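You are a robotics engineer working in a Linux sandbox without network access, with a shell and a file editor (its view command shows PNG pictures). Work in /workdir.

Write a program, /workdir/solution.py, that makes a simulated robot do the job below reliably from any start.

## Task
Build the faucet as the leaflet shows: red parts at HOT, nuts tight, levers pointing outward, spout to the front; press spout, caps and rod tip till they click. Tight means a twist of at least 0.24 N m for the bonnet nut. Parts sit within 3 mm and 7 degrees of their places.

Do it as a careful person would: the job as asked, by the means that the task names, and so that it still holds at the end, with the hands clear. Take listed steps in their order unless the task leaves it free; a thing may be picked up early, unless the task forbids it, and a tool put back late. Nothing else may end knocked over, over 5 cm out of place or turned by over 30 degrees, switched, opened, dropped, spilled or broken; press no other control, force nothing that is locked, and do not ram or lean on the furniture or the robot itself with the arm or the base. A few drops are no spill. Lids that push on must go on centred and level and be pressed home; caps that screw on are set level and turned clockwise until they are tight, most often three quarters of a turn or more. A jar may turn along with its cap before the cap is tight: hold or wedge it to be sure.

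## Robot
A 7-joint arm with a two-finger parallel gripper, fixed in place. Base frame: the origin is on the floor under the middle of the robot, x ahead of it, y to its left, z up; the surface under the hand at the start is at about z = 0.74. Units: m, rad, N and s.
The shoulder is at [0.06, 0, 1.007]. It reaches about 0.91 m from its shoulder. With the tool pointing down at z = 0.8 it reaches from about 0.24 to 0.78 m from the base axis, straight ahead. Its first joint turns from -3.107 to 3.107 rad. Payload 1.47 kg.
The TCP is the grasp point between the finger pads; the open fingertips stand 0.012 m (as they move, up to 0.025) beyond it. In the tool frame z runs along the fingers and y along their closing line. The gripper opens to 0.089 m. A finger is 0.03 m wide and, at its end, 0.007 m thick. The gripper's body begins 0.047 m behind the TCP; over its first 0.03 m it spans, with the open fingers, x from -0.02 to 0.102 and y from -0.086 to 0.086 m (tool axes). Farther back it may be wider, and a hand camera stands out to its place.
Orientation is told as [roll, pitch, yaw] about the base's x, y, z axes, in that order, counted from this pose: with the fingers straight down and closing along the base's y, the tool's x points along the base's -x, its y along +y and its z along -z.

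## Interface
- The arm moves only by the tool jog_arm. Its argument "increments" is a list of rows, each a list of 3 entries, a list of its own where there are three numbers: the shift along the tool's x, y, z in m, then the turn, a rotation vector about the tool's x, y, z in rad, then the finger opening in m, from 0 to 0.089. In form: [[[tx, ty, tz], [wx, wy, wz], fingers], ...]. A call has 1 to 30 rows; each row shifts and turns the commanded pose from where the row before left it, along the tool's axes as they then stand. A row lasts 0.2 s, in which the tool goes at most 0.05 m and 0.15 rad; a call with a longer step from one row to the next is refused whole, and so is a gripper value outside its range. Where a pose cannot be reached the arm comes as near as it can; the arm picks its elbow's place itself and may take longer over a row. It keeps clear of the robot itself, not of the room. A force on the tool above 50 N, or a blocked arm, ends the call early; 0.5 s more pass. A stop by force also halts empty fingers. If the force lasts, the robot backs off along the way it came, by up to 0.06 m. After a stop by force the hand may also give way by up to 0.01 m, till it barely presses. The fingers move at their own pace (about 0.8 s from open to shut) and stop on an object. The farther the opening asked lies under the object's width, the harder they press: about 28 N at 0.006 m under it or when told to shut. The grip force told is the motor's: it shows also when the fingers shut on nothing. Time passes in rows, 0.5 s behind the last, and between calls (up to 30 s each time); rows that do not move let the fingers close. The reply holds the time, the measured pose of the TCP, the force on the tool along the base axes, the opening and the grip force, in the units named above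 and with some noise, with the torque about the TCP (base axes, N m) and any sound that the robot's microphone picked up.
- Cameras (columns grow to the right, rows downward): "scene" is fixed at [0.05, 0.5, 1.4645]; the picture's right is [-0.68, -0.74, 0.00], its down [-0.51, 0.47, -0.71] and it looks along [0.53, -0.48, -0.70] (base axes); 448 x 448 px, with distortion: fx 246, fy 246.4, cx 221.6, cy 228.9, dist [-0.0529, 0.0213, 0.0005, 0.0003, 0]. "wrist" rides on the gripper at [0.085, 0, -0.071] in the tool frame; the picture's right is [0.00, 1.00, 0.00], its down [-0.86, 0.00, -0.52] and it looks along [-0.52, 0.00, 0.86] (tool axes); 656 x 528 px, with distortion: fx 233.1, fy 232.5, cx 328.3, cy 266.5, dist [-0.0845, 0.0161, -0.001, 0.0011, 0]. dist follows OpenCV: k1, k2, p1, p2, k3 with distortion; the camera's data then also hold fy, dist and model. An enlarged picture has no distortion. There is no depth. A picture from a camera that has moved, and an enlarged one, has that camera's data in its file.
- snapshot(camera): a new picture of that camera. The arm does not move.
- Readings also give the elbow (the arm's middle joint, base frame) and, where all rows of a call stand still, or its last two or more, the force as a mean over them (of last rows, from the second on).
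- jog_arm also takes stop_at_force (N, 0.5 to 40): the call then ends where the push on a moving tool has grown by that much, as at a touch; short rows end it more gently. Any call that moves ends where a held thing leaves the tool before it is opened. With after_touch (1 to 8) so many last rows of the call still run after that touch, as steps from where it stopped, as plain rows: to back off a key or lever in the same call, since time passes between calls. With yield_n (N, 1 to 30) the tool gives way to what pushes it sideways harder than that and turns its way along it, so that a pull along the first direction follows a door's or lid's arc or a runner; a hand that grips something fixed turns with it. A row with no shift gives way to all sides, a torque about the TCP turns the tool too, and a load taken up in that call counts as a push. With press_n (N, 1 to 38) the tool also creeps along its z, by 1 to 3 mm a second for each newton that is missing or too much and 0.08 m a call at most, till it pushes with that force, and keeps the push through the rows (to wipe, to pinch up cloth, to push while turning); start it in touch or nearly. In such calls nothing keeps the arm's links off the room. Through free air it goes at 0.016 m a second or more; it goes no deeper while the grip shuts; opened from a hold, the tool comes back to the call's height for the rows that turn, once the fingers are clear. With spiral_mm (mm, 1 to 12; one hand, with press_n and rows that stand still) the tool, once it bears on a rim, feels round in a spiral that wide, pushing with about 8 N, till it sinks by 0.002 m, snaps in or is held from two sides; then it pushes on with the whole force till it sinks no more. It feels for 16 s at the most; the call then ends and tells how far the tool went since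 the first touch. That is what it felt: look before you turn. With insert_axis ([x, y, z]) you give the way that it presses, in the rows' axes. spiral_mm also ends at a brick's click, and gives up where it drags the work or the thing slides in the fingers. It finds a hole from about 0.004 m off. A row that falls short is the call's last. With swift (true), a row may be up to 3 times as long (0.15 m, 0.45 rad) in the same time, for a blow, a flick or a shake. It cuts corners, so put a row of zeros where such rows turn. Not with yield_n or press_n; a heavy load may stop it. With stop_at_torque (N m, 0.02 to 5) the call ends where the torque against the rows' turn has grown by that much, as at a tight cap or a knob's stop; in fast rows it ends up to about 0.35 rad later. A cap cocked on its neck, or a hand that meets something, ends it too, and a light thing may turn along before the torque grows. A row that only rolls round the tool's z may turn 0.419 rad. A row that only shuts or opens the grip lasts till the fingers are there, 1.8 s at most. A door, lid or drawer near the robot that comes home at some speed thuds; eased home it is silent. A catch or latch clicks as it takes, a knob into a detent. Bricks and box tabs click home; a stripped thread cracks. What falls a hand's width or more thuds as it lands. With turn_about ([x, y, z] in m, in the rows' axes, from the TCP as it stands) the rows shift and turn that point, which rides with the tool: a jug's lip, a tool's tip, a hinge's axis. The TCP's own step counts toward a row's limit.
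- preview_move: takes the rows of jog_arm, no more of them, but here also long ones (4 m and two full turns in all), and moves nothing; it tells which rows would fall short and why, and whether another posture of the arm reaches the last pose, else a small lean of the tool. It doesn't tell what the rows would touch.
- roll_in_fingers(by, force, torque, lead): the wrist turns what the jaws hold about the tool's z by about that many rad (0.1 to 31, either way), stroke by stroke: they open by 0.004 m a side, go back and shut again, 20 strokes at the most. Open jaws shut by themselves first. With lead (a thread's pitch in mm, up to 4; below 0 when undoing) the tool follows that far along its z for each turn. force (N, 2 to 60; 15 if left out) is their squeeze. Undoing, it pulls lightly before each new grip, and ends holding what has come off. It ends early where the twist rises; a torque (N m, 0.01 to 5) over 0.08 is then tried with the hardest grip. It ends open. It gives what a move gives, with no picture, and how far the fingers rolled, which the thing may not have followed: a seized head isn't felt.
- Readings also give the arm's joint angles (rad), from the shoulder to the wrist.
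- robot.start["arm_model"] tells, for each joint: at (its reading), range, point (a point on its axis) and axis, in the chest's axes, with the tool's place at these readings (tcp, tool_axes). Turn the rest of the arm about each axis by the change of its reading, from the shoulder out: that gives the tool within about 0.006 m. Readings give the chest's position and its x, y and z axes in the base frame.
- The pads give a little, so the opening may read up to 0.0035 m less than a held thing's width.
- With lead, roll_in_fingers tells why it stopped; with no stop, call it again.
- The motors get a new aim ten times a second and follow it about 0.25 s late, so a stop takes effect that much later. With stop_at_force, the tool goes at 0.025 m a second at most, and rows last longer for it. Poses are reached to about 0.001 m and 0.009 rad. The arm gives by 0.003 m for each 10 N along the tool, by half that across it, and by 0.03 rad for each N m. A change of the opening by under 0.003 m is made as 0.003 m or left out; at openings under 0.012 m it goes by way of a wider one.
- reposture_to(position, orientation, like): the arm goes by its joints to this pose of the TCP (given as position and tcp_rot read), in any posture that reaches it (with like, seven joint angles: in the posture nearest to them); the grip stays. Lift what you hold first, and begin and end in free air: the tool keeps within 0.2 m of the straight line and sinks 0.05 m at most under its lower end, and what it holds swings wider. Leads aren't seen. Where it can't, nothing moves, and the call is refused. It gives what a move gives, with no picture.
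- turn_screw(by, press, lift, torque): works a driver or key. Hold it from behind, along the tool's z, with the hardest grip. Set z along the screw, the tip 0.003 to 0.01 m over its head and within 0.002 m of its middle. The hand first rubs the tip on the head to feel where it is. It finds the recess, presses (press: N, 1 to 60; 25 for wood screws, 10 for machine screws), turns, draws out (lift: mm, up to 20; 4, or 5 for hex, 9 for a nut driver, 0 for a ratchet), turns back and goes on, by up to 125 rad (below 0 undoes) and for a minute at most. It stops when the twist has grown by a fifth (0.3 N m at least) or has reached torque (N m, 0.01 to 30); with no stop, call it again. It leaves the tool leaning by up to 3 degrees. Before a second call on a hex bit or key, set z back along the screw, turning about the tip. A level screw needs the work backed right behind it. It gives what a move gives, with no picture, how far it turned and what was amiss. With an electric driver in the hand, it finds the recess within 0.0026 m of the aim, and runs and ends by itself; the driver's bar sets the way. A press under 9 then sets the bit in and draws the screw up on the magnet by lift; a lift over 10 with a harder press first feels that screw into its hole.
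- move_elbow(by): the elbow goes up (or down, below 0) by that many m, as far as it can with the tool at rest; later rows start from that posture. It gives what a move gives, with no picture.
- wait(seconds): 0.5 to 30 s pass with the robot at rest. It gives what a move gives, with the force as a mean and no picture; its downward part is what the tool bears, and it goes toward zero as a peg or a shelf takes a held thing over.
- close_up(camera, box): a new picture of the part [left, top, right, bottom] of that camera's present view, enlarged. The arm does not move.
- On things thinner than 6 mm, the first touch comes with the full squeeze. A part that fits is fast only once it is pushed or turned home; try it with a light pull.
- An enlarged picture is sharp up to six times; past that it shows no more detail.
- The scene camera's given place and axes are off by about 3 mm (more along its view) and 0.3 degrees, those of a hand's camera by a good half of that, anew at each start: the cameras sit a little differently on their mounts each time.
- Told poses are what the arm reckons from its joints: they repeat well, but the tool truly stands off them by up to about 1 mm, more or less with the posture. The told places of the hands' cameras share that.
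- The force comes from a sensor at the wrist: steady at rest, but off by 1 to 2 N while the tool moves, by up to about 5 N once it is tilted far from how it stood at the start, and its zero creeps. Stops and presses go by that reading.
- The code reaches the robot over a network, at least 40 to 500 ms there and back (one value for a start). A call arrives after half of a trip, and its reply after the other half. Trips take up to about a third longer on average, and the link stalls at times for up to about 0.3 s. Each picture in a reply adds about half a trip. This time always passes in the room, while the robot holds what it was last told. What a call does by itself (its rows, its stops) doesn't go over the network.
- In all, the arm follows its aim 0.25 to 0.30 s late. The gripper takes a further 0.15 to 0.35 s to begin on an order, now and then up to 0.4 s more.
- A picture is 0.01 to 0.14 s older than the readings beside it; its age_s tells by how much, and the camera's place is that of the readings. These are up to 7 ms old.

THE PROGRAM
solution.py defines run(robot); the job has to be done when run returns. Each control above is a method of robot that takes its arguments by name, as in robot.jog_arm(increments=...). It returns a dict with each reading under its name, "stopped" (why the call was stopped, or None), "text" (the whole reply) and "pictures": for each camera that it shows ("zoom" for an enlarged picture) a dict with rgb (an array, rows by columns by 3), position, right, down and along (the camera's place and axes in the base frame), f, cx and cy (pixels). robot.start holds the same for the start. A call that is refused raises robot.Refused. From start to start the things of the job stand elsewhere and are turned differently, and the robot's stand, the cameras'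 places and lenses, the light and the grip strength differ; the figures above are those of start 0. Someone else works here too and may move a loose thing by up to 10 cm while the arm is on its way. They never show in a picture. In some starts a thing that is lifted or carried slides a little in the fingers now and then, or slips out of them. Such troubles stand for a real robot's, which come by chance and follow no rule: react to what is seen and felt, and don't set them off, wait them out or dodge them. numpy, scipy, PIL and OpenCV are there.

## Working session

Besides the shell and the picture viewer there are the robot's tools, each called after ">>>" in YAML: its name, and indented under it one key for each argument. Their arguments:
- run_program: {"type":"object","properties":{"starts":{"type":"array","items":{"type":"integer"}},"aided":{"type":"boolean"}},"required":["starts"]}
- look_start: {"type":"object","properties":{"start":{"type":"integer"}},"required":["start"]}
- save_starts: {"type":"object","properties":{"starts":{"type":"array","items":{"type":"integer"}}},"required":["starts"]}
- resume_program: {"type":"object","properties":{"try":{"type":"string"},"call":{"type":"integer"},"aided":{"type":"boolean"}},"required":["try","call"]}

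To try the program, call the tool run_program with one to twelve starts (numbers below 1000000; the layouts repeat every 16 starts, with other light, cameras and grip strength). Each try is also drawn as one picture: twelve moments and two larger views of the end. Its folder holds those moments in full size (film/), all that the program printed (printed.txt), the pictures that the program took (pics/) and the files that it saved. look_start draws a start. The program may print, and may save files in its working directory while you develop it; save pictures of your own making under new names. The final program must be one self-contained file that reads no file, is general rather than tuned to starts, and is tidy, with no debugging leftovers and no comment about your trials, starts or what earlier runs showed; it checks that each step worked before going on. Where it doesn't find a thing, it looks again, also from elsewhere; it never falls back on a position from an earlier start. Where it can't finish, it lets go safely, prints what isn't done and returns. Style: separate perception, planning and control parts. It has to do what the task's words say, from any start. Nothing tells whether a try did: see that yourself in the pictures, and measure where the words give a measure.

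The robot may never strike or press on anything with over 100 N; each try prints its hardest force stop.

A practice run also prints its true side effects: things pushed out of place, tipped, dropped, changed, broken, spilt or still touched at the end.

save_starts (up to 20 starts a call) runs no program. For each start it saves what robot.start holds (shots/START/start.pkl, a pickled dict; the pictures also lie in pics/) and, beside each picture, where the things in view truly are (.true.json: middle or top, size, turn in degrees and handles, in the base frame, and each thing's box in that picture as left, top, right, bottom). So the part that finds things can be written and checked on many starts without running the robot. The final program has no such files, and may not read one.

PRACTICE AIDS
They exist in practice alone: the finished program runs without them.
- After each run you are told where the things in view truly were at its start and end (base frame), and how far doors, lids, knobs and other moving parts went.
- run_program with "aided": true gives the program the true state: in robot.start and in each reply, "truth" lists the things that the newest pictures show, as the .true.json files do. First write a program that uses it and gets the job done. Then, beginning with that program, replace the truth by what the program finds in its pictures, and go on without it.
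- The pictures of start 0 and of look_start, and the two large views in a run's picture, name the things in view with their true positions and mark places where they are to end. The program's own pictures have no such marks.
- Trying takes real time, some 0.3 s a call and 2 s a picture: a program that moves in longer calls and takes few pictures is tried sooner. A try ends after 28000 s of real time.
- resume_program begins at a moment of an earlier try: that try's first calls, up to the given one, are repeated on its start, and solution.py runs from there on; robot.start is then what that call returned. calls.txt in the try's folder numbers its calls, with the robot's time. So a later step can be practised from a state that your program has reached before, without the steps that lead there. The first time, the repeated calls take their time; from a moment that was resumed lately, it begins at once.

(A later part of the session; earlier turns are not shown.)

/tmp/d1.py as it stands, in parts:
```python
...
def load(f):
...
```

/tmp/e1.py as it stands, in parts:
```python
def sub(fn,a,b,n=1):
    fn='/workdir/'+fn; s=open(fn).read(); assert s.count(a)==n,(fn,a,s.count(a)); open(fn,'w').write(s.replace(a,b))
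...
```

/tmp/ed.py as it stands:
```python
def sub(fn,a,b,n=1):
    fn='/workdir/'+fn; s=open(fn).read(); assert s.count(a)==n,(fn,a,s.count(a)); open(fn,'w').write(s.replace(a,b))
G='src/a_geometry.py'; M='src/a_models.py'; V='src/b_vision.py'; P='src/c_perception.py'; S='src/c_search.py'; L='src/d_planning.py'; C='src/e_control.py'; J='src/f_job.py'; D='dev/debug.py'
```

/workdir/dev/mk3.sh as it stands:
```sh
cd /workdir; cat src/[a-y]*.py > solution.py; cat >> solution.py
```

```bash
cd /workdir && cut -c1-190 runs/046_start113/log.txt | tail -25; grep -v "^.*spot" runs/045_start111/log.txt | cut -c1-170 | sed -n 1,22p;  grep -A12 TROUBLE runs/045_start111/log.txt | cut -c1-400
```

```text
[10|334]     touch [ 0.2  0.  11.7] F [-0.3  0.2  1.5]
[41|393] spot [('nut', 1.17, [63, -288]), ('nut', 1.06, [49, 274]), ('red cartridge', 0.74, [50, -200]), ('blue cartridge', 0.75, [50, 199]), ('red cap', 1.13, [86, -206]), ('blue cap', 1.01
[45|433]   locate spout s=0.63 at [597.1 131.8 749.8] moved [-2.3 -1.6 -0.8] tilt 2.7 yaw -134 
[49|444]   locate bell s=0.67 at [ 47.6 492.1 748.7] moved [-1.4  0.  -1.4] tilt 0.1 yaw -1 
[61|465] spot [] missing ['ring']
[73|489] spot [('ring', 0.92, [200, 420])] missing []
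[73|489] STEP ring (right) real 575s
[77|499]   locate ring s=0.62 at [258.7 866.6 739.7] moved [0.8 0.7 0.2] tilt 0.3 yaw 0 
[77|499]   no plan (0.7s)
[77|499]   no plan (0.0s)
[84|515]     touch [0.  0.4 9.8] F [ 0.1 -0.4  1. ]
[85|519]     DRAGGED [0.252  0.8375 0.7772] [0.2411 0.7922 0.7773] [ 1.17  1.16  0.19  1.15 -0.83  0.06  0.63]
[90|528]   locate ring s=0.66 at [256.2 855.7 740.5] moved [ 6.2 25.6  0.8] tilt 0.5 yaw 1 
[90|528]   no plan (0.0s)
[90|528]   no plan (0.0s)
[95|544]     DRAGGED [0.2521 0.8378 0.7781] [0.2428 0.7921 0.769 ] [ 1.19  1.18  0.14  1.15 -0.78  0.04  0.61]
[100|554]   locate ring s=0.70 at [246.1 809.2 739.1] moved [ -2.6 -10.6  -1.4] tilt 0.5 yaw 1 
[100|554]   plan cost 4.99 grip-lean 45 lean 45 roll -0.64 at [-14.4   0.   26.4] open 65 (0.1s)
[102|558]   reach ring s=0.85 d(tool)=[0.3 1.3 0.3] 
[107|569]     grip 50.7 of 51.0 F [ 0.1  0.1 -0.2] 27.6N
[111|580]   in_hand ring s=0.83 d(tool)=[ 0.9 -0.1 -0.8] r=[ 0.1 -0.5 -0.1] 
[112|580]   insert valve s=0.67 d(tool)=[0.4 0.1 0.4] 
[115|587]     touch [ 0.3 -0.1  2.7] F [ 0.1 -0.1  0.8]
[119|593]   check ring s=0.80 d(tool)=[-0.4  0.5  1.5] r=[ 0.3 -0.3 -0.8] 
[120|596] END real 713s cpu 96s 315MB
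[11|18]     touch [ 0.1  0.3 11.2] F [0.1 0.  0.7]
[46|102]   locate spout s=0.65 at [737.4  61.8 748.3] moved [ 0.2 -0.2 -1.1] tilt 2.0 yaw -134 
[50|109]   locate bell s=0.65 at [861.9  65.7 738. ] moved [ 1.5 -1.8 -3.3] tilt 0.2 yaw -2 
[54|115]   locate bell s=0.68 at [862.2  65.5 738.9] moved [ 0.3 -0.2  0.9] tilt 0.3 yaw -3 
[54|115] FORCED bell [0.862 0.065 0.761]
[58|125]     touch [-0.1  0.3  7.1] F [-0.3 -0.3  0.5]
[59|128]     touch [ 0.2 -0.   4.9] F [1.4 0.  6. ]
[59|128]     DRAGGED [0.8651 0.0658 0.8121] [0.8203 0.0624 0.8141] [ 0.03  0.94  0.08  1.22 -0.1   0.57  0.05]
[64|137]   locate bell s=0.66 at [836.6  56.5 738.7] moved [10.2 -6.1 -0.1] tilt 0.3 yaw -6 
[64|137] AFTER True [0.837 0.056 0.761] 0
[68|155]   locate nut s=0.71 at [783.8 198.7 748.5] moved [0.2 0.1 0.3] tilt 0.1 yaw 0 
[68|155] FORCED nut [0.784 0.199 0.757]
[73|166]     touch [ 0.6 -0.2  6.9] F [-0.6 -0.5  0.6]
[74|169]     touch [12.6  3.4  2.2] F [-0.4 -0.1  3.1]
[74|169]     DRAGGED [0.7881 0.2    0.7944] [0.7579 0.1913 0.7935] [ 0.15  0.84  0.14  1.47 -0.2   0.44  0.12]
[79|177]   locate nut s=0.71 at [773.  198.9 748.2] moved [13.8  7.  -0.3] tilt 0.2 yaw 1 
[79|177] AFTER True [0.773 0.199 0.757] 0
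[79|177] STEP ring (left) real 389s
[83|187]   locate ring s=0.85 at [343.  341.1 748.5] moved [ 0.3 -1.2 -1.2] tilt 0.4 yaw 3 
[83|187]   plan cost 0.16 grip-lean 0 lean 0 roll 0.04 at [ 0.   0.  24.5] open 65 (0.7s)
[85|191]   reach ring s=0.79 d(tool)=[ 0.6  0.3 -0. ] 
[91|199]     grip 50.7 of 51.0 F [-0.2  0.   0.2] 27.5N
[137|263] TROUBLE the ring has moved at [0.367 0.257 0.796] in ['run', 'place', 'take_for', 'take', 'reach']
[151|281] spot [('nut', 1.22, [43, -266]), ('nut', 1.16, [57, 287]), ('red cartridge', 0.71, [50, -199]), ('blue cartridge', 0.75, [49, 200]), ('red cap', 1.1, [-104, -103]), ('blue cap', 1.07, [-1, 257]), ('ring', 0.87, [-152, 101]), ('lever', 0.85, [-150, -239]), ('lever', 0.83, [-150, 241]), ('tip', 1.1, [-166, -45]), ('rod', 0.81, [-46, 310]), ('spout', 0.57, [-115, -338]), ('bell', 0.7, [-244
[155|320]   locate spout s=0.64 at [737.6  62.3 748.7] moved [-1.6 -3.4 -1.1] tilt 2.6 yaw -134 
[159|330]   locate bell s=0.79 at [144.9 427.8 745.4] moved [ 0.4 -0.5 -0.1] tilt 14.0 yaw -4 
[163|361]   locate bell s=0.33 at [697.6 -67.9 767.3] moved [  6.3 -22.6   5.5] tilt 69.8 yaw -149 
[167|397]   locate bell s=0.39 at [403.1 207.5 779.1] moved [-18.1  12.6   1.4] tilt 111.7 yaw 134 
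[171|419]   locate bell s=0.37 at [393.5 217.7 778.6] moved [-10.1   5.    0.4] tilt 112.8 yaw 135 
[175|448]   locate bell s=0.37 at [372.6 240.4 779.4] moved [-17.1  13.6   0.8] tilt 113.9 yaw 135 
[179|474]   locate bell s=0.30 at [520.6 325.4 780.1] moved [-23.3 -17.1  -0.1] tilt 64.4 yaw -31 
[183|512]   locate bell s=0.67 at [836.2  56.8 738.5] moved [ 4.4 -5.3 -6.6] tilt 0.4 yaw -6 
[187|528]   locate nut s=0.64 at [772.9 199.2 748.1] moved [ 0.3 -0.3 -0. ] tilt 0.8 yaw -1 
[191|539]   locate nut s=0.74 at [391.7 600.7 748.6] moved [0.9 0.6 0.5] tilt 0.3 yaw 0 
[195|548]   locate ring s=0.67 at [375.8 320.4 748.4] moved [ 0.7 -1.   0.1] tilt 0.2 yaw 1 
```

```bash
cd /workdir && ls runs/043_start104/pics | grep png | wc -l; ls runs/043_start104/pics | grep png | tail -5; ls runs/043_start104/film; awk '$1>=740' runs/043_start104/calls.txt | awk '{printf "%s:%s:%s ", $1,int($2),substr($4,1,1)}'
```

```text
335
976_zoom.png
985_zoom.png
987_zoom.png
988_zoom.png
995_zoom.png
00_0s.png
01_51s.png
02_142s.png
03_218s.png
04_350s.png
05_658s.png
06_1023s.png
07_1298s.png
08_1669s.png
09_2056s.png
10_2529s.png
11_3098s.png
740:2385:j 741:2386:j 742:2388:j 743:2389:j 744:2391:j 745:2393:j 746:2394:j 747:2396:j 748:2397:j 749:2399:j 750:2400:j 751:2401:j 752:2402:j 753:2403:j 754:2405:j 755:2407:j 756:2408:j 757:2411:j 758:2412:c 759:2416:j 760:2416:c 761:2419:j 762:2419:c 763:2423:j 764:2423:c 765:2427:j 766:2428:c 767:2433:j 768:2434:c 769:2435:j 770:2436:j 771:2437:j 772:2438:j 773:2443:j 774:2445:j 775:2446:j 776:2450:j 777:2451:j 778:2452:j 779:2456:j 780:2456:c 781:2460:j 782:2460:c 783:2472:j 784:2472:c 785:2474:j 786:2475:c 787:2478:j 788:2478:c 789:2480:j 790:2481:c 791:2484:j 792:2484:c 793:2486:j 794:2487:c 795:2521:j 796:2521:c 797:2525:j 798:2525:c 799:2528:j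 800:2529:c 801:2533:j 802:2533:c 803:2536:j 804:2537:c 805:2541:j 806:2541:c 807:2544:j 808:2544:c 809:2549:j 810:2549:c 811:2559:j 812:2559:c 813:2561:j 814:2562:j 815:2566:j 816:2567:j 817:2569:j 818:2573:j 819:2573:c 820:2575:j 821:2576:c 822:2579:j 823:2579:c 824:2582:j 825:2582:c 826:2585:j 827:2585:c 828:2587:j 829:2588:c 830:2622:j 831:2622:c 832:2626:j 833:2626:c 834:2630:j 835:2630:c 836:2634:j 837:2634:c 838:2637:j 839:2638:c 840:2642:j 841:2642:c 842:2645:j 843:2646:c 844:2649:j 845:2650:c 846:2657:j 847:2657:c 848:2658:j 849:2659:j 850:2660:j 851:2664:j 852:2666:j 853:2667:j 854:2671:j 855:2671:c 856:2672:j 857:2674:j 858:2677:r 859:2680:j 860:2681:c 861:2684:j 862:2684:c 863:2686:j 864:2687:c 865:2690:j 866:2690:c 867:2692:j 868:2693:c 869:2727:j 870:2727:c 871:2731:j 872:2731:c 873:2734:j 874:2735:c 875:2739:j 876:2739:c 877:2742:j 878:2742:c 879:2746:j 880:2747:c 881:2750:j 882:2750:c 883:2754:j 884:2755:c 885:2762:j 886:2762:c 887:2764:j 888:2767:j 889:2769:j 890:2771:j 891:2774:j 892:2774:c 893:2781:j 894:2783:j 895:2784:c 896:2785:j 897:2786:j 898:2787:j 899:2790:j 900:2792:j 901:2793:j 902:2796:j 903:2796:c 904:2800:j 905:2800:c 906:2803:j 907:2803:c 908:2807:j 909:2808:c 910:2816:j 911:2816:c 912:2817:j 913:2818:j 914:2820:j 915:2821:j 916:2824:j 917:2826:j 918:2828:j 919:2833:j 920:2833:c 921:2839:j 922:2840:c 923:2841:c 924:2842:j 925:2843:j 926:2846:j 927:2848:j 928:2850:j 929:2853:j 930:2853:c 931:2855:j 932:2857:j 933:2860:r 934:2863:j 935:2863:c 936:2866:j 937:2867:c 938:2868:j 939:2869:j 940:2873:j 941:2875:j 942:2877:j 943:2879:j 944:2881:j 945:2882:j 946:2886:j 947:2886:c 948:2890:j 949:2890:c 950:2902:j 951:2902:c 952:2905:j 953:2905:c 954:2908:j 955:2908:c 956:2910:j 957:2911:c 958:2914:j 959:2914:c 960:2916:j 961:2917:c 962:2952:j 963:2952:c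 964:2956:j 965:2956:c 966:2960:j 967:2960:c 968:2964:j 969:2965:c 970:2969:j 971:2969:c 972:2973:j 973:2973:c 974:2975:j 975:2976:c 976:2980:j 977:2980:c 978:2987:j 979:2987:c 980:2988:j 981:2989:j 982:2990:j 983:2995:j 984:2997:j 985:2999:j 986:3003:j 987:3004:c 988:3007:j 989:3008:c 990:3008:c 991:3009:j 992:3011:j 993:3012:j 994:3013:j 995:3014:j 996:3017:j 997:3019:j 998:3020:j 999:3023:j 1000:3023:c 1001:3027:j 1002:3027:c 1003:3030:j 1004:3031:c 1005:3032:j 1006:3033:j 1007:3038:j 1008:3040:j 1009:3041:j 1010:3046:j 1011:3046:c 1012:3051:j 1013:3051:c 1014:3052:c 1015:3053:j 1016:3054:j 1017:3055:j 1018:3056:j 1019:3057:j 1020:3060:j 1021:3062:j 1022:3064:j 1023:3066:j 1024:3067:j 1025:3069:j 1026:3070:j 1027:3071:j 1028:3073:j 1029:3074:j 1030:3075:j 1031:3076:j 1032:3078:j 1033:3079:j 1034:3080:j 1035:3082:j 1036:3084:j 1037:3085:j 1038:3088:j 1039:3088:c 1040:3092:j 1041:3092:c 1042:3095:j 1043:3095:c 1044:3098:j 
```

```bash
cd /workdir && cat > /tmp/sh.py <<'E'
import cv2,numpy as np,sys
d=sys.argv[1]; ims=[]
for n in sys.argv[2:]:
    im=cv2.imread(f'{d}/pics/{int(n):03d}_zoom.png')
    im=(255*(im/255.)**.8).astype(np.uint8); im=cv2.resize(im,(330,266),interpolation=cv2.INTER_AREA)
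    cv2.putText(im,n,(4,18),0,.6,(0,255,255),2); ims.append(im)
while len(ims)%4: ims.append(ims[0]*0)
cv2.imwrite('/tmp/a.png',np.vstack([np.hstack(ims[k:k+4]) for k in range(0,len(ims),4)]))
E
python3 /tmp/sh.py runs/043_start104 768 780 808 810 812 843 845 847 855 886 892 903 909 911 930 947
```

```text
[ WARN:0@0.057] global loadsave.cpp:275 findDecoder imread_('runs/043_start104/pics/780_zoom.png'): can't open/read file: check file path/integrity
Traceback (most recent call last):
  File "/tmp/sh.py", line 5, in <module>
    im=(255*(im/255.)**.8).astype(np.uint8); im=cv2.resize(im,(330,266),interpolation=cv2.INTER_AREA)
             ~~^~~~~
TypeError: unsupported operand type(s) for /: 'NoneType' and 'float'
```

View /tmp/a.png

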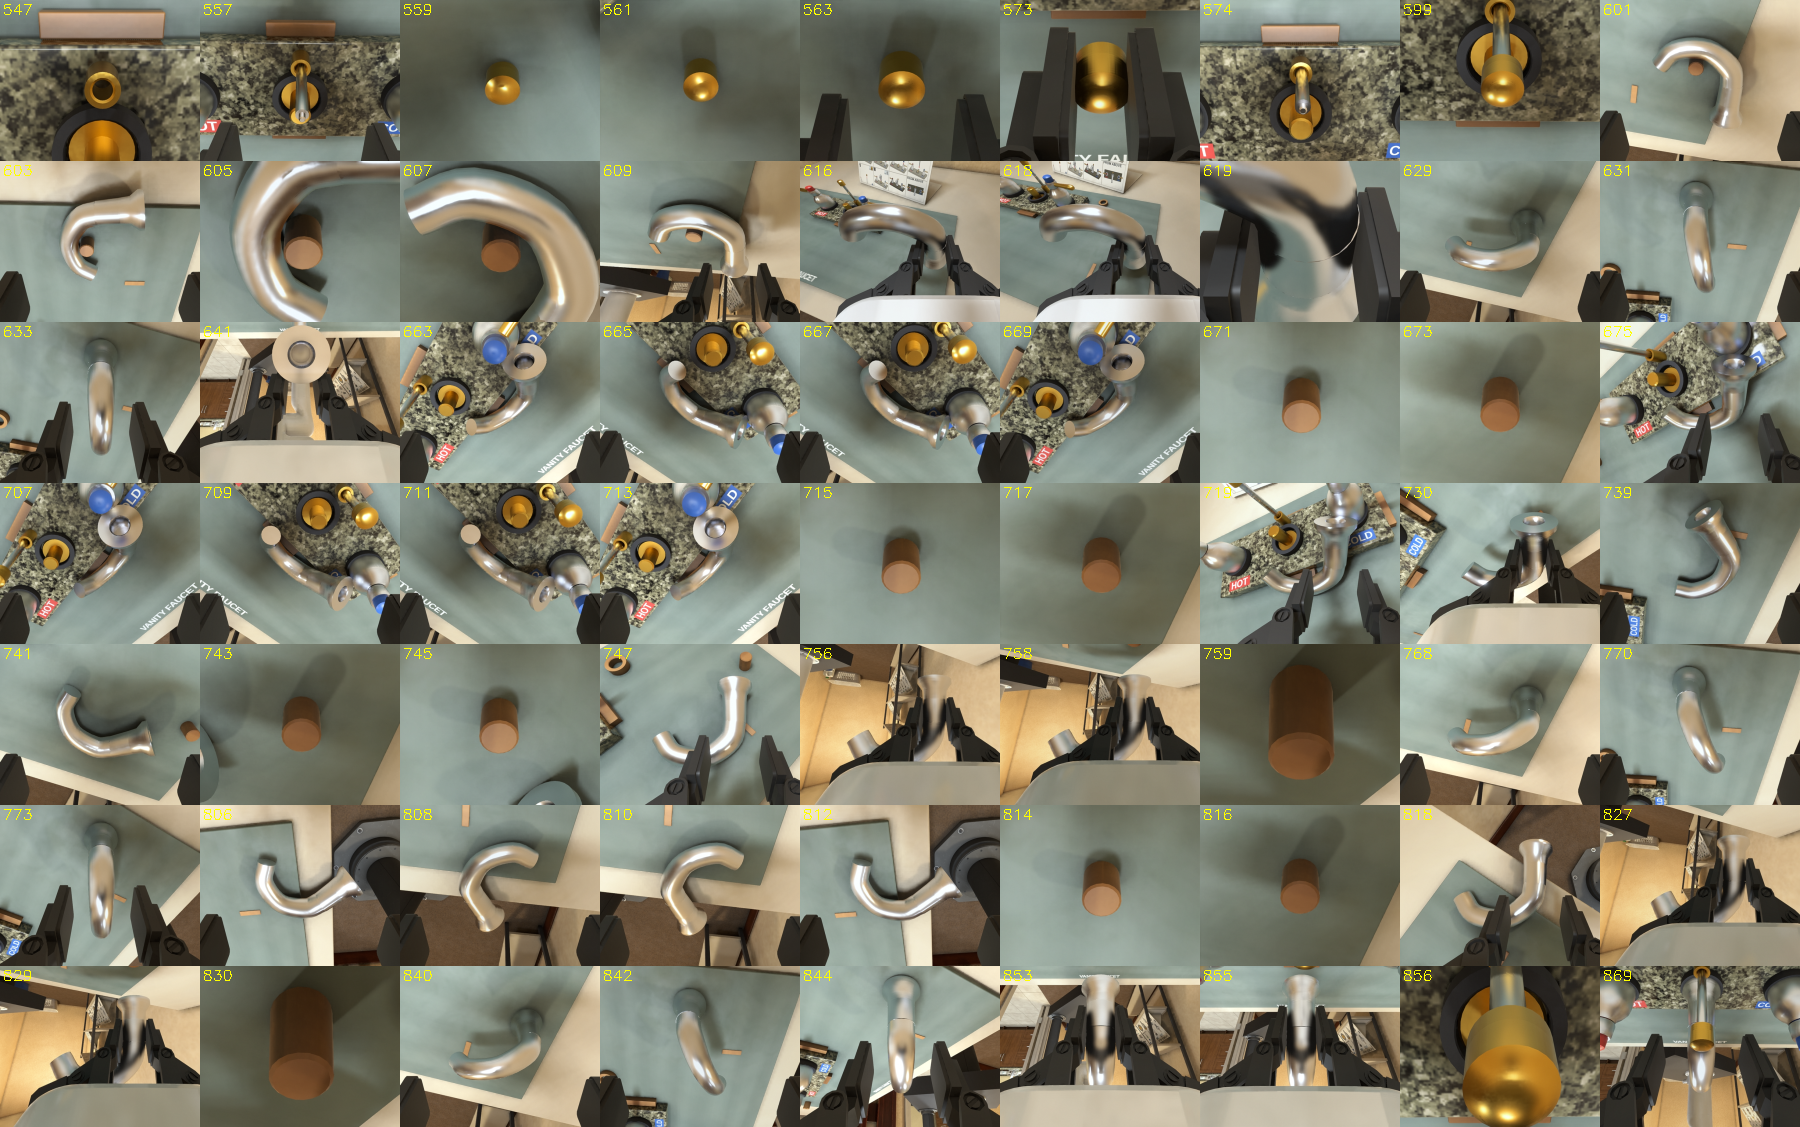

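```bash
cd /workdir && rm /tmp/a.png; L=$(ls runs/043_start104/pics | grep zoom.png | sed 's/_.*//' | sort -n | awk '$1>=755'); echo $L; python3 - <<'E'
import cv2,numpy as np,glob,json,re
fs=sorted(glob.glob('/workdir/runs/043_start104/pics/*_zoom.png'),key=lambda f:int(re.findall(r'(\d+)_zoom',f)[0]))
ims=[]
for f in fs:
    n=int(re.findall(r'(\d+)_zoom',f)[0])
    if n<750: continue
    z=json.load(open(f[:-4]+'.json'))
    if z['position'][2]>1.03: continue
    im=cv2.imread(f); im=(255*(im/255.)**.8).astype(np.uint8); im=cv2.resize(im,(200,161),interpolation=cv2.INTER_AREA)
    cv2.putText(im,str(n),(4,16),0,.5,(0,255,255),1); ims.append(im)
print(len(ims))
while len(ims)%9: ims.append(ims[0]*0)
cv2.imwrite('/tmp/a.png',np.vstack([np.hstack(ims[k:k+9]) for k in range(0,len(ims),9)]))
E
```

```text
755 757 759 767 768 777 779 781 783 785 787 794 795 820 822 824 826 828 830 842 844 846 848 850 852 854 856 858 860 863 865 867 869 871 873 875 882 884 886 888 890 892 894 896 898 900 902 904 906 908 910 919 924 926 928 930 932 934 936 938 940 942 944 946 948 950 956 959 967 969 971 974 976 985 987 988 995 1000 1002 1012 1014 1016 1018 1020 1022 1024 1026 1028 1031 1033 1035 1037 1039 1041 1043 1045 1053 1055 1056 1066 1068 1070 1077 1079 1080 1105 1107 1109
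69
```

View /tmp/a.png

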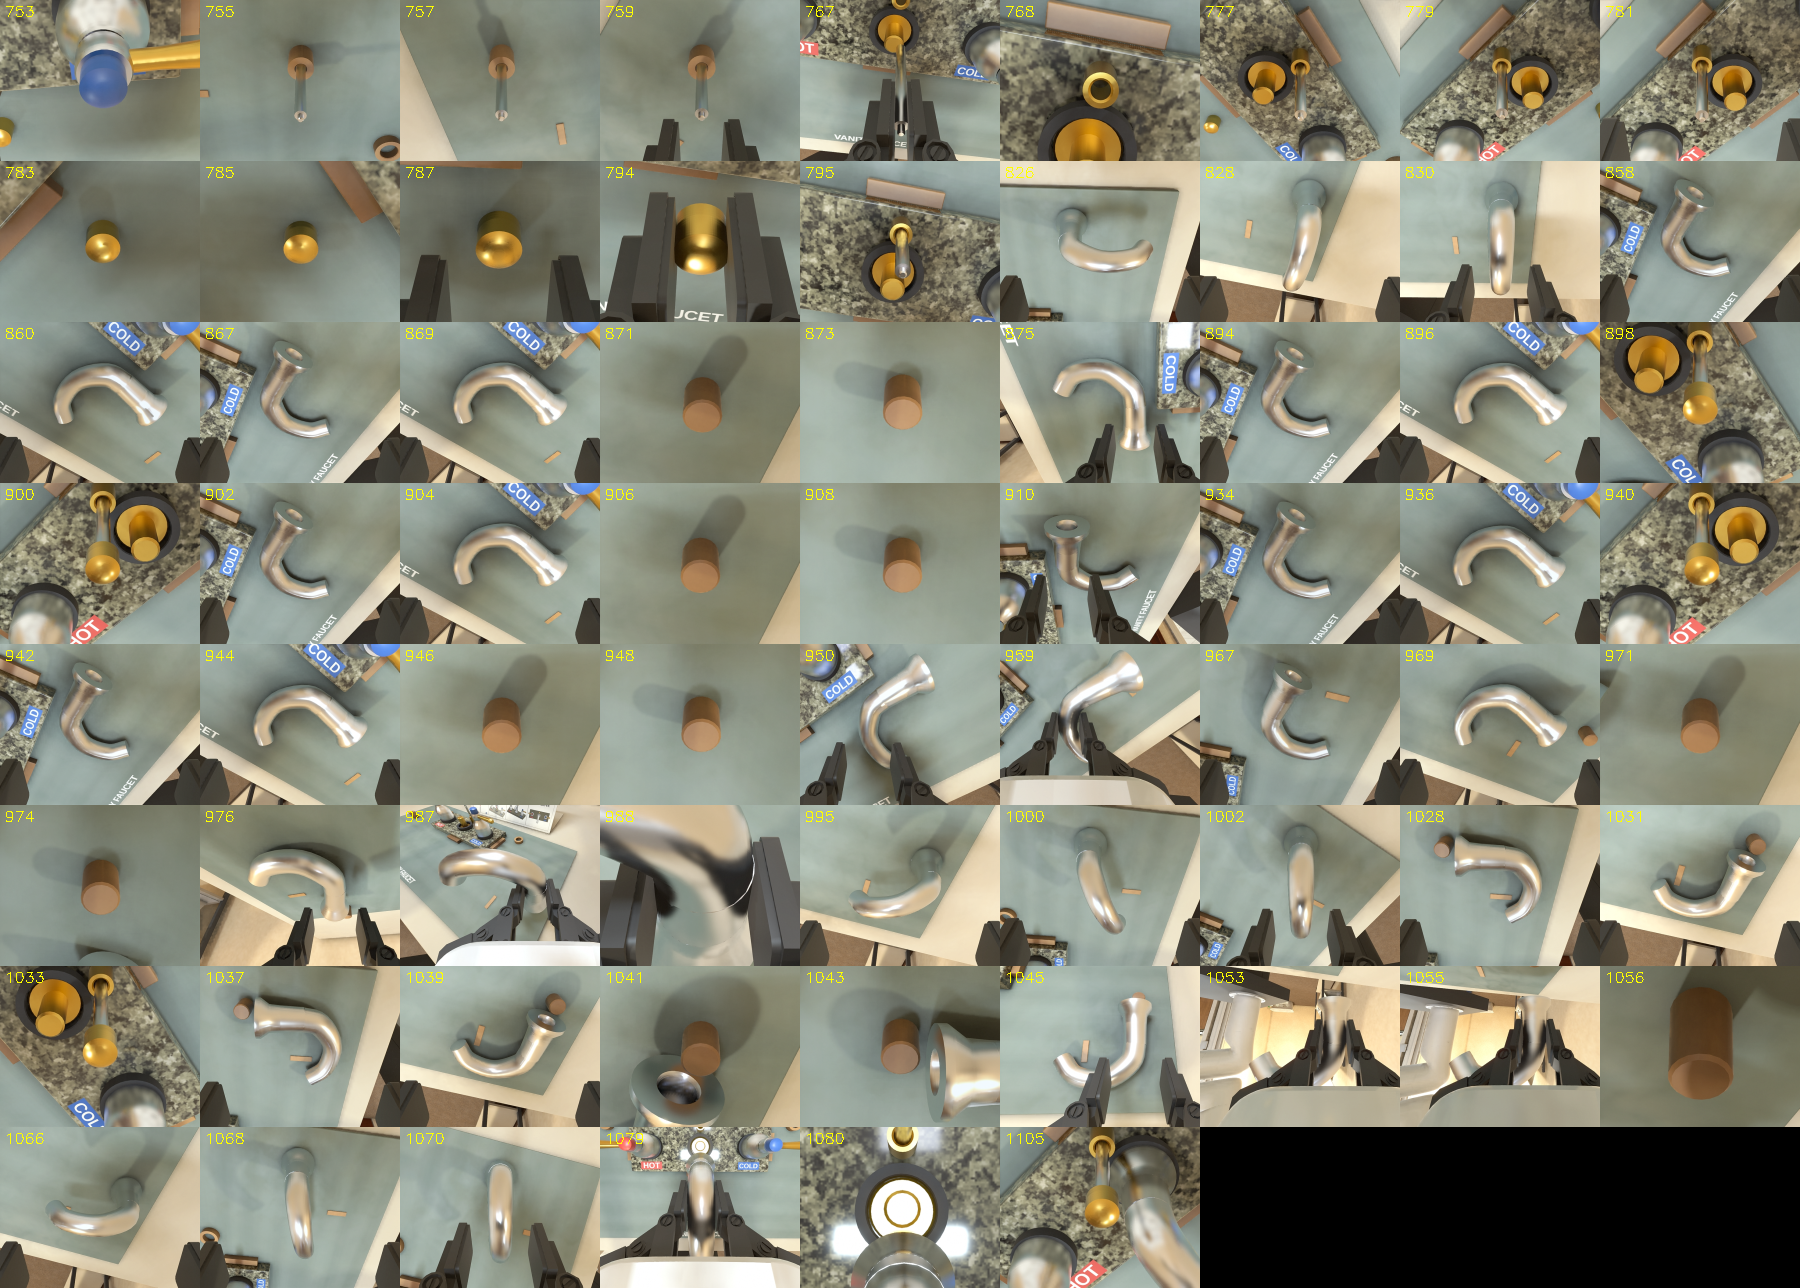

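```bash
cd /workdir && cat /tmp/ed.py - > /tmp/e1.py <<'E'
sub(J,'for attempt in range(7):','for attempt in range(10):')
E
python3 /tmp/e1.py; sh dev/mk3.sh </dev/null; python3 -c "import solution"; awk 'length>120' solution.py; grep -n -E "_log|debug|truth|open\(" solution.py; rm -rf /tmp/src_v10; cp -r src /tmp/src_v10; cp solution.py /tmp/solution_v10.py; diff /tmp/solution_v9.py solution.py | head -120
```

```text
974c974
< def within_reach(hand):
---
> def within_reach(hand, longest=0.635):
978c978
<     return (0.2 < span) & (span < 0.635) & (abs(roll_of(hand)) < 2.25) & (hand.axis[..., 2] < -0.33)
---
>     return (0.2 < span) & (span < longest) & (abs(roll_of(hand)) < 2.25) & (hand.axis[..., 2] < -0.33)
1276a1277,1292
> def plan_drag(obstacles, kind, pose):
>     """Where the shut fingers start and end to drag a far part nearer, or None. Their lower edge bears on its top,
>     as near to the middle as the arm reaches when it is all but straight."""
>     points = pose(kind.mesh.surface)
>     top = points[points[:, 2] > points[:, 2].max() - 2 * MM]
>     middle, inward = top.mean(0), unit((SHOULDER - top.mean(0)) * [1, 1, 0])
>     for share, lean in itertools.product(np.linspace(0, 0.9, 7), (0.4, 0.6, 0.8, 1.0)):
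>         start = hand_pose(middle + inward * share * ((top - middle) @ inward).max(), 0, np.cross(Z, inward) * lean)
>         start = start.shifted(-start.R @ [-15 * MM, 0, fingertips(0)])
>         end = start.shifted(inward * 0.045)
>         if all(within_reach(hand.shifted(-Z * 5 * MM), 0.643) and obstacles.clearance(hand, 0)[1] > 3 * MM
>                for hand in (start, end)) and obstacles.clearance(start, 0)[0] > 0:
>             return start, end
>     return None
> 
> 
1895,1904c1911,1914
<     def shove(self):
<         """Shoves a part that the fingers cannot get around."""
<         bench, arm = self.bench, self.arm
<         plan = plan_shove(bench.obstacles(self.part), self.kind, self.part.pose, bench.shunned)
<         if plan is None:
<             raise Trouble(f"the hand cannot get at the {self.kind.name}")
<         start, end = plan
<         arm.opening = 0.0
<         bench.shunned.append(start)
<         bench.go(start.shifted(Z * 0.05))
---
>     def shove(self, start, end):
>         """Shoves the part with the shut fingers from beside it."""
>         arm = self.arm
>         self.bench.go(start.shifted(Z * 0.05))
1908a1919,1940
> 
>     def drag(self, start, end):
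>         """Sets the shut fingers down on the part and draws it along."""
>         arm, way = self.arm, end.t - start.t
>         self.bench.go(start.shifted(Z * 0.04 + way))
>         arm.move(start.shifted(Z * 0.012), step=0.01)
>         arm.settle(start.shifted(Z * 0.012))
>         arm.feel(start.shifted(-Z * 0.01), force=3)
>         touch = arm.pose
>         arm.feel(touch.shifted(way), force=8, step=3 * MM)
>         self.part.pose = self.part.pose.shifted((arm.pose.t - touch.t) * [0.8, 0.8, 0])
> 
>     def budge(self):
>         """Moves a part that the fingers cannot get around: into the open, or nearer to the robot."""
>         bench, obstacles = self.bench, self.bench.obstacles(self.part)
>         move, plan = self.shove, plan_shove(obstacles, self.kind, self.part.pose, bench.shunned)
>         if plan is None and not within_reach(hand_pose(self.part.centre)):
>             move, plan = self.drag, plan_drag(obstacles, self.kind, self.part.pose)
>         if plan is None:
>             raise Trouble(f"the hand cannot get at the {self.kind.name}")
>         self.arm.opening = 0.0
>         bench.shunned.append(plan[0])
1910c1942,1943
<         arm.rise(0.05)
---
>         move(*plan)
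>         self.arm.rise(0.05)
1929c1962
<                 self.shove()
---
>                 self.budge()
2097c2130
<         for attempt in range(7):
---
>         for attempt in range(10):
```

>>> run_program:
  starts: [200,201,202,203,204,205,206,207]
  aided: false

```text
start 200: the program ran to its end; ended at 1204 s after 532 calls; force stops 0; side effects: none; picture: runs/047_start200/film.png
truly, at the start (base frame, m): red cartridge middle [0.555, 0.287, 0.785], turned -45.0 degrees; chrome bell cover middle [0.741, 0.134, 0.762], turned 11.0 degrees; faucet lever middle [0.443, 0.132, 0.757], turned 126.0 degrees; blue cartridge middle [0.272, 0.569, 0.785], turned -45.0 degrees; chrome bell cover middle [-0.042, 0.462, 0.767], turned 34.0 degrees; faucet lever middle [0.102, 0.456, 0.757], turned 135.0 degrees; black base ring middle [0.293, 0.186, 0.754], turned 58.0 degrees; black base ring middle [0.187, 0.384, 0.754], turned 141.0 degrees; black base ring middle [0.414, 0.212, 0.754], turned 40.0 degrees; drain lift rod middle [0.127, 0.58, 0.794], turned -45.0 degrees; bonnet nut middle [0.608, 0.234, 0.758], turned -45.0 degrees; red index cap middle [0.525, 0.351, 0.755], turned -37.0 degrees; bonnet nut middle [0.236, 0.614, 0.758], turned 51.0 degrees; blue index cap middle [0.104, 0.644, 0.755], turned 174.0 degrees; faucet spout middle [0.532, 0.066, 0.803], turned -45.0 degrees; brass rod tip middle [0.329, 0.309, 0.757], turned 148.0 degrees
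truly, at the end (base frame, m): chrome bell cover middle [0.307, 0.465, 0.801], turned 64.0 degrees; faucet lever middle [0.468, 0.302, 0.833], turned -45.0 degrees; chrome bell cover middle [0.451, 0.321, 0.801], turned -38.0 degrees; faucet lever middle [0.289, 0.483, 0.833], turned 135.0 degrees; black base ring middle [0.45, 0.32, 0.774], turned 54.0 degrees; black base ring middle [0.306, 0.464, 0.774], turned 135.0 degrees; black base ring middle [0.378, 0.393, 0.774], turned 65.0 degrees; drain lift rod middle [0.404, 0.419, 0.814], turned -75.0 degrees; red index cap middle [0.306, 0.465, 0.848], turned -20.0 degrees; blue index cap middle [0.451, 0.321, 0.848], turned 118.0 degrees; faucet spout middle [0.349, 0.364, 0.834], turned -45.0 degrees; brass rod tip middle [0.404, 0.419, 0.862], turned 153.0 degrees; faucet deck middle [0.378, 0.392, 0.777], turned -45.0 degrees; faucet leaflet middle [0.583, 0.52, 0.873], turned -42.0 degrees; faucet parts board middle [0.336, 0.35, 0.756], turned -45.0 degrees
The faucet is built.

start 201: the program ran to its end; ended at 1110 s after 578 calls; force stops 0; side effects: none; picture: runs/047_start201/film.png
truly, at the start (base frame, m): red cartridge middle [0.626, 0.287, 0.785], turned -45.0 degrees; chrome bell cover middle [0.757, 0.136, 0.77], turned -148.0 degrees; faucet lever middle [0.513, 0.117, 0.757], turned -45.0 degrees; blue cartridge middle [0.343, 0.569, 0.785], turned -45.0 degrees; chrome bell cover middle [0.11, 0.603, 0.771], turned 153.0 degrees; faucet lever middle [0.173, 0.456, 0.757], turned 135.0 degrees; black base ring middle [0.008, 0.498, 0.75], turned 82.0 degrees; black base ring middle [0.231, 0.353, 0.754], turned 161.0 degrees; black base ring middle [0.616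, 0.352, 0.754], turned -135.0 degrees; drain lift rod middle [0.198, 0.58, 0.794], turned -45.0 degrees; bonnet nut middle [0.679, 0.234, 0.758], turned -45.0 degrees; red index cap middle [0.466, 0.251, 0.755], turned -92.0 degrees; bonnet nut middle [0.29, 0.622, 0.758], turned -45.0 degrees; blue index cap middle [0.226, 0.679, 0.755], turned 34.0 degrees; faucet spout middle [0.627, 0.08, 0.765], turned 48.0 degrees; brass rod tip middle [0.306, 0.384, 0.757], turned -47.0 degrees
truly, at the end (base frame, m): chrome bell cover middle [0.52, 0.321, 0.801], turned -93.0 degrees; faucet lever middle [0.538, 0.302, 0.833], turned -45.0 degrees; chrome bell cover middle [0.377, 0.464, 0.801], turned 125.0 degrees; faucet lever middle [0.358, 0.482, 0.833], turned 135.0 degrees; black base ring middle [0.521, 0.321, 0.774], turned 71.0 degrees; black base ring middle [0.376, 0.464, 0.774], turned 153.0 degrees; black base ring middle [0.449, 0.392, 0.774], turned -174.0 degrees; drain lift rod middle [0.475, 0.419, 0.814], turned -74.0 degrees; red index cap middle [0.376, 0.464, 0.848], turned -115.0 degrees; blue index cap middle [0.52, 0.32, 0.848], turned -6.0 degrees; faucet spout middle [0.42, 0.364, 0.834], turned -45.0 degrees; brass rod tip middle [0.475, 0.419, 0.862], turned -91.0 degrees; faucet deck middle [0.448, 0.392, 0.777], turned -45.0 degrees; faucet parts board middle [0.406, 0.35, 0.756], turned -45.0 degrees; faucet leaflet middle [0.681, 0.547, 0.873], turned -57.0 degrees
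The faucet is built.

start 202: the program ran to its end; ended at 1066 s after 539 calls; force stops 0; side effects: none; picture: runs/047_start202/film.png
truly, at the start (base frame, m): red cartridge middle [0.661, 0.181, 0.785], turned -45.0 degrees; chrome bell cover middle [0.744, -0.059, 0.762], turned 137.0 degrees; faucet lever middle [0.548, 0.011, 0.757], turned -45.0 degrees; blue cartridge middle [0.378, 0.463, 0.785], turned -45.0 degrees; chrome bell cover middle [0.184, 0.248, 0.768], turned 85.0 degrees; faucet lever middle [0.221, 0.35, 0.757], turned -43.0 degrees; black base ring middle [0.186, 0.445, 0.754], turned -49.0 degrees; black base ring middle [0.306, 0.378, 0.754], turned 60.0 degrees; black base ring middle [0.445, 0.084, 0.754], turned 49.0 degrees; drain lift rod middle [0.233, 0.474, 0.794], turned -45.0 degrees; bonnet nut middle [0.714, 0.128, 0.758], turned -45.0 degrees; red index cap middle [0.337, 0.303, 0.755], turned -163.0 degrees; bonnet nut middle [0.325, 0.516, 0.758], turned -45.0 degrees; faucet spout middle [0.638, -0.04, 0.803], turned -45.0 degrees; brass rod tip middle [0.405, 0.175, 0.757], turned 172.0 degrees; faucet deck middle [0.484, 0.287, 0.777], turned -45.0 degrees
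truly, at the end (base frame, m): chrome bell cover middle [0.411, 0.359, 0.801], turned -167.0 degrees; faucet lever middle [0.574, 0.198, 0.833], turned -45.0 degrees; chrome bell cover middle [0.556, 0.215, 0.801], turned 62.0 degrees; faucet lever middle [0.394, 0.377, 0.833], turned 135.0 degrees; black base ring middle [0.557, 0.214, 0.774], turned -94.0 degrees; black base ring middle [0.411, 0.359, 0.774], turned 14.0 degrees; black base ring middle [0.484, 0.287, 0.774], turned 74.0 degrees; drain lift rod middle [0.51, 0.312, 0.814], turned -76.0 degrees; red index cap middle [0.411, 0.359, 0.848], turned 151.0 degrees; blue index cap middle [0.556, 0.215, 0.848], turned -145.0 degrees; faucet spout middle [0.455, 0.258, 0.834], turned -45.0 degrees; brass rod tip middle [0.51, 0.312, 0.862], turned 176.0 degrees; faucet deck middle [0.484, 0.287, 0.777], turned -45.0 degrees; faucet leaflet middle [0.677, 0.447, 0.873], turned -48.0 degrees; faucet parts board middle [0.442, 0.244, 0.756], turned -45.0 degrees
The faucet is built.

start 203: the program ran to its end; ended at 3641 s after 1828 calls; force stops 0; side effects: none; picture: runs/047_start203/film.png
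truly, at the start (base frame, m): red cartridge middle [0.696, 0.287, 0.785], turned -45.0 degrees; chrome bell cover middle [0.808, 0.074, 0.762], turned 33.0 degrees; faucet lever middle [0.583, 0.117, 0.757], turned -45.0 degrees; blue cartridge middle [0.413, 0.569, 0.785], turned -45.0 degrees; chrome bell cover middle [0.276, 0.653, 0.771], turned -64.0 degrees; faucet lever middle [0.244, 0.456, 0.757], turned 135.0 degrees; black base ring middle [0.353, 0.263, 0.754], turned -46.0 degrees; black base ring middle [0.289, 0.36, 0.754], turned 77.0 degrees; black base ring middle [0.633, 0.209, 0.754], turned -45.0 degrees; bonnet nut middle [0.756, 0.246, 0.758], turned 109.0 degrees; red index cap middle [0.562, 0.223, 0.755], turned -94.0 degrees; bonnet nut middle [0.36, 0.622, 0.758], turned -45.0 degrees; blue index cap middle [0.393, 0.648, 0.755], turned -147.0 degrees; faucet spout middle [0.673, 0.066, 0.803], turned -45.0 degrees; brass rod tip middle [0.51, 0.253, 0.757], turned 92.0 degrees; faucet parts board middle [0.477, 0.35, 0.756], turned -45.0 degrees
truly, at the end (base frame, m): chrome bell cover middle [0.592, 0.321, 0.801], turned 57.0 degrees; faucet lever middle [0.61, 0.303, 0.833], turned -44.0 degrees; chrome bell cover middle [0.447, 0.464, 0.801], turned -51.0 degrees; faucet lever middle [0.429, 0.483, 0.833], turned 136.0 degrees; black base ring middle [0.593, 0.321, 0.774], turned -58.0 degrees; black base ring middle [0.448, 0.465, 0.774], turned 71.0 degrees; black base ring middle [0.521, 0.391, 0.774], turned -16.0 degrees; drain lift rod middle [0.546, 0.419, 0.814], turned -66.0 degrees; red index cap middle [0.447, 0.465, 0.848], turned -52.0 degrees; blue index cap middle [0.592, 0.321, 0.848], turned -172.0 degrees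; faucet spout middle [0.491, 0.363, 0.834], turned -45.0 degrees; brass rod tip middle [0.546, 0.419, 0.862], turned 139.0 degrees; faucet deck middle [0.52, 0.392, 0.777], turned -45.0 degrees; faucet leaflet middle [0.656, 0.633, 0.873], turned -46.0 degrees; faucet parts board middle [0.477, 0.35, 0.756], turned -45.0 degrees
bell (left): the bell has moved
bell (right): the part left the fingers
bell (right): the bell does not go down
bell (right): the bell does not go down
bell (right): the bell does not go down
bell (right): the bell does not go down
bell (right): the bell does not go down
bell (right): the bell does not go down
bell (right): the bell does not go down
bell (right): the arm fell short (out of reach)
The faucet is built.

start 204: the program ran to its end; ended at 1156 s after 574 calls; force stops 0; side effects: none; picture: runs/047_start204/film.png
truly, at the start (base frame, m): red cartridge middle [0.626, 0.357, 0.785], turned -45.0 degrees; chrome bell cover middle [0.799, 0.211, 0.762], turned 99.0 degrees; faucet lever middle [0.528, 0.199, 0.757], turned 117.0 degrees; blue cartridge middle [0.343, 0.64, 0.785], turned -45.0 degrees; chrome bell cover middle [0.013, 0.601, 0.768], turned -123.0 degrees; faucet lever middle [0.173, 0.527, 0.757], turned 135.0 degrees; black base ring middle [0.114, 0.489, 0.754], turned -35.0 degrees; black base ring middle [0.419, 0.226, 0.754], turned 95.0 degrees; black base ring middle [0.562, 0.28, 0.754], turned -45.0 degrees; drain lift rod middle [0.198, 0.651, 0.794], turned -45.0 degrees; bonnet nut middle [0.684, 0.294, 0.758], turned 58.0 degrees; red index cap middle [0.469, 0.32, 0.755], turned -146.0 degrees; bonnet nut middle [0.29, 0.693, 0.758], turned -45.0 degrees; blue index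 cap middle [0.111, 0.665, 0.755], turned -48.0 degrees; faucet spout middle [0.608, 0.115, 0.765], turned 50.0 degrees; brass rod tip middle [0.317, 0.34, 0.757], turned 174.0 degrees
truly, at the end (base frame, m): chrome bell cover middle [0.376, 0.536, 0.801], turned 137.0 degrees; faucet lever middle [0.538, 0.373, 0.833], turned -45.0 degrees; chrome bell cover middle [0.52, 0.391, 0.801], turned -178.0 degrees; faucet lever middle [0.358, 0.553, 0.833], turned 135.0 degrees; black base ring middle [0.376, 0.535, 0.774], turned -67.0 degrees; black base ring middle [0.521, 0.391, 0.774], turned 109.0 degrees; black base ring middle [0.448, 0.463, 0.774], turned -19.0 degrees; drain lift rod middle [0.475, 0.489, 0.814], turned -79.0 degrees; red index cap middle [0.376, 0.535, 0.848], turned 179.0 degrees; blue index cap middle [0.521, 0.391, 0.848], turned -88.0 degrees; faucet spout middle [0.42, 0.434, 0.834], turned -44.0 degrees; brass rod tip middle [0.475, 0.489, 0.862], turned 161.0 degrees; faucet deck middle [0.449, 0.463, 0.777], turned -45.0 degrees; faucet leaflet middle [0.638, 0.636, 0.873], turned -39.0 degrees; faucet parts board middle [0.406, 0.421, 0.756], turned -45.0 degrees
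The faucet is built.

start 205: the program ran to its end; ended at 1185 s after 587 calls; force stops 0; side effects: none; picture: runs/047_start205/film.png
truly, at the start (base frame, m): red cartridge middle [0.595, -0.19, 0.785], turned -90.0 degrees; chrome bell cover middle [0.606, -0.377, 0.771], turned -1.0 degrees; faucet lever middle [0.378, -0.234, 0.757], turned -171.0 degrees; blue cartridge middle [0.595, 0.21, 0.785], turned -90.0 degrees; chrome bell cover middle [0.326, 0.245, 0.771], turned 70.0 degrees; faucet lever middle [0.395, 0.25, 0.757], turned 90.0 degrees; black base ring middle [0.305, 0.337, 0.751], turned -22.0 degrees; black base ring middle [0.364, 0.105, 0.754], turned -70.0 degrees; black base ring middle [0.385, -0.167, 0.754], turned -88.0 degrees; drain lift rod middle [0.5, 0.32, 0.794], turned -90.0 degrees; bonnet nut middle [0.595, -0.265, 0.758], turned -90.0 degrees; red index cap middle [0.623, -0.116, 0.755], turned -180.0 degrees; bonnet nut middle [0.579, 0.278, 0.758], turned -157.0 degrees; blue index cap middle [0.588, 0.399, 0.755], turned -6.0 degrees; faucet spout middle [0.423, -0.33, 0.803], turned -90.0 degrees; brass rod tip middle [0.432, 0.002, 0.757], turned 54.0 degrees
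truly, at the end (base frame, m): chrome bell cover middle [0.545, -0.092, 0.801], turned 23.0 degrees; faucet lever middle [0.544, -0.117, 0.833], turned -90.0 degrees; chrome bell cover middle [0.545, 0.112, 0.801], turned 37.0 degrees; faucet lever middle [0.544, 0.137, 0.833], turned 90.0 degrees; black base ring middle [0.545, -0.092, 0.774], turned -52.0 degrees; black base ring middle [0.544, 0.112, 0.774], turned -78.0 degrees; black base ring middle [0.545, 0.01, 0.774], turned -62.0 degrees; drain lift rod middle [0.582, 0.01, 0.814], turned -130.0 degrees; red index cap middle [0.544, 0.112, 0.848], turned -108.0 degrees; blue index cap middle [0.545, -0.092, 0.848], turned -52.0 degrees; faucet spout middle [0.504, 0.01, 0.834], turned -90.0 degrees; brass rod tip middle [0.582, 0.01, 0.862], turned 57.0 degrees; faucet deck middle [0.544, 0.01, 0.777], turned -90.0 degrees; faucet leaflet middle [0.815, -0.003, 0.873], turned -75.0 degrees; faucet parts board middle [0.485, 0.01, 0.756], turned -90.0 degrees
red cap (left): something is in the way at the red cap
red cap (left): something is in the way at the red cap
The faucet is built.

start 206: the program ran to its end; ended at 1084 s after 528 calls; force stops 0; side effects: none; picture: runs/047_start206/film.png
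truly, at the start (base frame, m): red cartridge middle [0.545, -0.29, 0.785], turned -90.0 degrees; chrome bell cover middle [0.49, -0.421, 0.771], turned 100.0 degrees; faucet lever middle [0.345, -0.33, 0.757], turned -90.0 degrees; blue cartridge middle [0.545, 0.11, 0.785], turned -90.0 degrees; chrome bell cover middle [0.281, 0.224, 0.771], turned -69.0 degrees; faucet lever middle [0.357, 0.149, 0.757], turned -6.0 degrees; black base ring middle [0.456, 0.284, 0.754], turned 105.0 degrees; black base ring middle [0.314, 0.006, 0.754], turned -29.0 degrees; black base ring middle [0.416, -0.295, 0.754], turned -152.0 degrees; drain lift rod middle [0.45, 0.22, 0.794], turned -90.0 degrees; bonnet nut middle [0.545, -0.365, 0.758], turned -90.0 degrees; red index cap middle [0.406, -0.233, 0.755], turned 172.0 degrees; bonnet nut middle [0.545, 0.185, 0.758], turned -90.0 degrees; blue index cap middle [0.376, 0.299, 0.755], turned 162.0 degrees; faucet spout middle [0.373, -0.43, 0.803], turned -90.0 degrees; brass rod tip middle [0.385, -0.166, 0.757], turned -5.0 degrees
truly, at the end (base frame, m): chrome bell cover middle [0.495, -0.193, 0.801], turned 119.0 degrees; faucet lever middle [0.495, -0.218, 0.833], turned -90.0 degrees; chrome bell cover middle [0.495, 0.011, 0.801], turned -116.0 degrees; faucet lever middle [0.494, 0.037, 0.833], turned 90.0 degrees; black base ring middle [0.495, -0.193, 0.774], turned 54.0 degrees; black base ring middle [0.495, 0.012, 0.774], turned -31.0 degrees; black base ring middle [0.495, -0.089, 0.774], turned -118.0 degrees; drain lift rod middle [0.531, -0.09, 0.814], turned -126.0 degrees; red index cap middle [0.495, 0.012, 0.848], turned -151.0 degrees; blue index cap middle [0.495, -0.192, 0.848], turned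 94.0 degrees; faucet spout middle [0.454, -0.09, 0.834], turned -90.0 degrees; brass rod tip middle [0.531, -0.09, 0.862], turned 28.0 degrees; faucet leaflet middle [0.727, -0.059, 0.873], turned -94.0 degrees; faucet deck middle [0.495, -0.09, 0.777], turned -90.0 degrees; faucet parts board middle [0.435, -0.09, 0.756], turned -90.0 degrees
The faucet is built.

start 207: the program ran to its end; ended at 1177 s after 570 calls; force stops 0; side effects: none; picture: runs/047_start207/film.png
truly, at the start (base frame, m): red cartridge middle [0.732, 0.251, 0.785], turned -45.0 degrees; chrome bell cover middle [0.863, 0.065, 0.762], turned 37.0 degrees; faucet lever middle [0.619, 0.081, 0.757], turned -45.0 degrees; blue cartridge middle [0.449, 0.534, 0.785], turned -45.0 degrees; chrome bell cover middle [0.142, 0.425, 0.767], turned 65.0 degrees; faucet lever middle [0.279, 0.421, 0.757], turned 135.0 degrees; black base ring middle [0.368, 0.258, 0.754], turned -153.0 degrees; black base ring middle [0.344, 0.342, 0.754], turned 61.0 degrees; black base ring middle [0.667, 0.206, 0.754], turned 46.0 degrees; drain lift rod middle [0.304, 0.545, 0.794], turned -45.0 degrees; bonnet nut middle [0.785, 0.198, 0.758], turned -45.0 degrees; red index cap middle [0.555, 0.21, 0.755], turned 28.0 degrees; bonnet nut middle [0.393, 0.601, 0.758], turned 9.0 degrees; blue index cap middle [0.373, 0.539, 0.755], turned 69.0 degrees; faucet spout middle [0.709, 0.031, 0.803], turned -45.0 degrees; brass rod tip middle [0.47, 0.207, 0.757], turned 50.0 degrees
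truly, at the end (base frame, m): chrome bell cover middle [0.482, 0.429, 0.801], turned 79.0 degrees; faucet lever middle [0.644, 0.267, 0.833], turned -45.0 degrees; chrome bell cover middle [0.627, 0.284, 0.801], turned 14.0 degrees; faucet lever middle [0.465, 0.446, 0.833], turned 135.0 degrees; black base ring middle [0.627, 0.285, 0.774], turned -164.0 degrees; black base ring middle [0.483, 0.429, 0.774], turned 62.0 degrees; black base ring middle [0.554, 0.358, 0.774], turned -22.0 degrees; drain lift rod middle [0.581, 0.383, 0.814], turned -77.0 degrees; red index cap middle [0.482, 0.428, 0.848], turned 75.0 degrees; blue index cap middle [0.626, 0.285, 0.848], turned 45.0 degrees; faucet spout middle [0.526, 0.328, 0.834], turned -45.0 degrees; brass rod tip middle [0.581, 0.383, 0.862], turned 53.0 degrees; faucet deck middle [0.554, 0.357, 0.777], turned -45.0 degrees; faucet leaflet middle [0.725, 0.535, 0.873], turned -48.0 degrees; faucet parts board middle [0.512, 0.315, 0.756], turned -45.0 degrees
The faucet is built.
```

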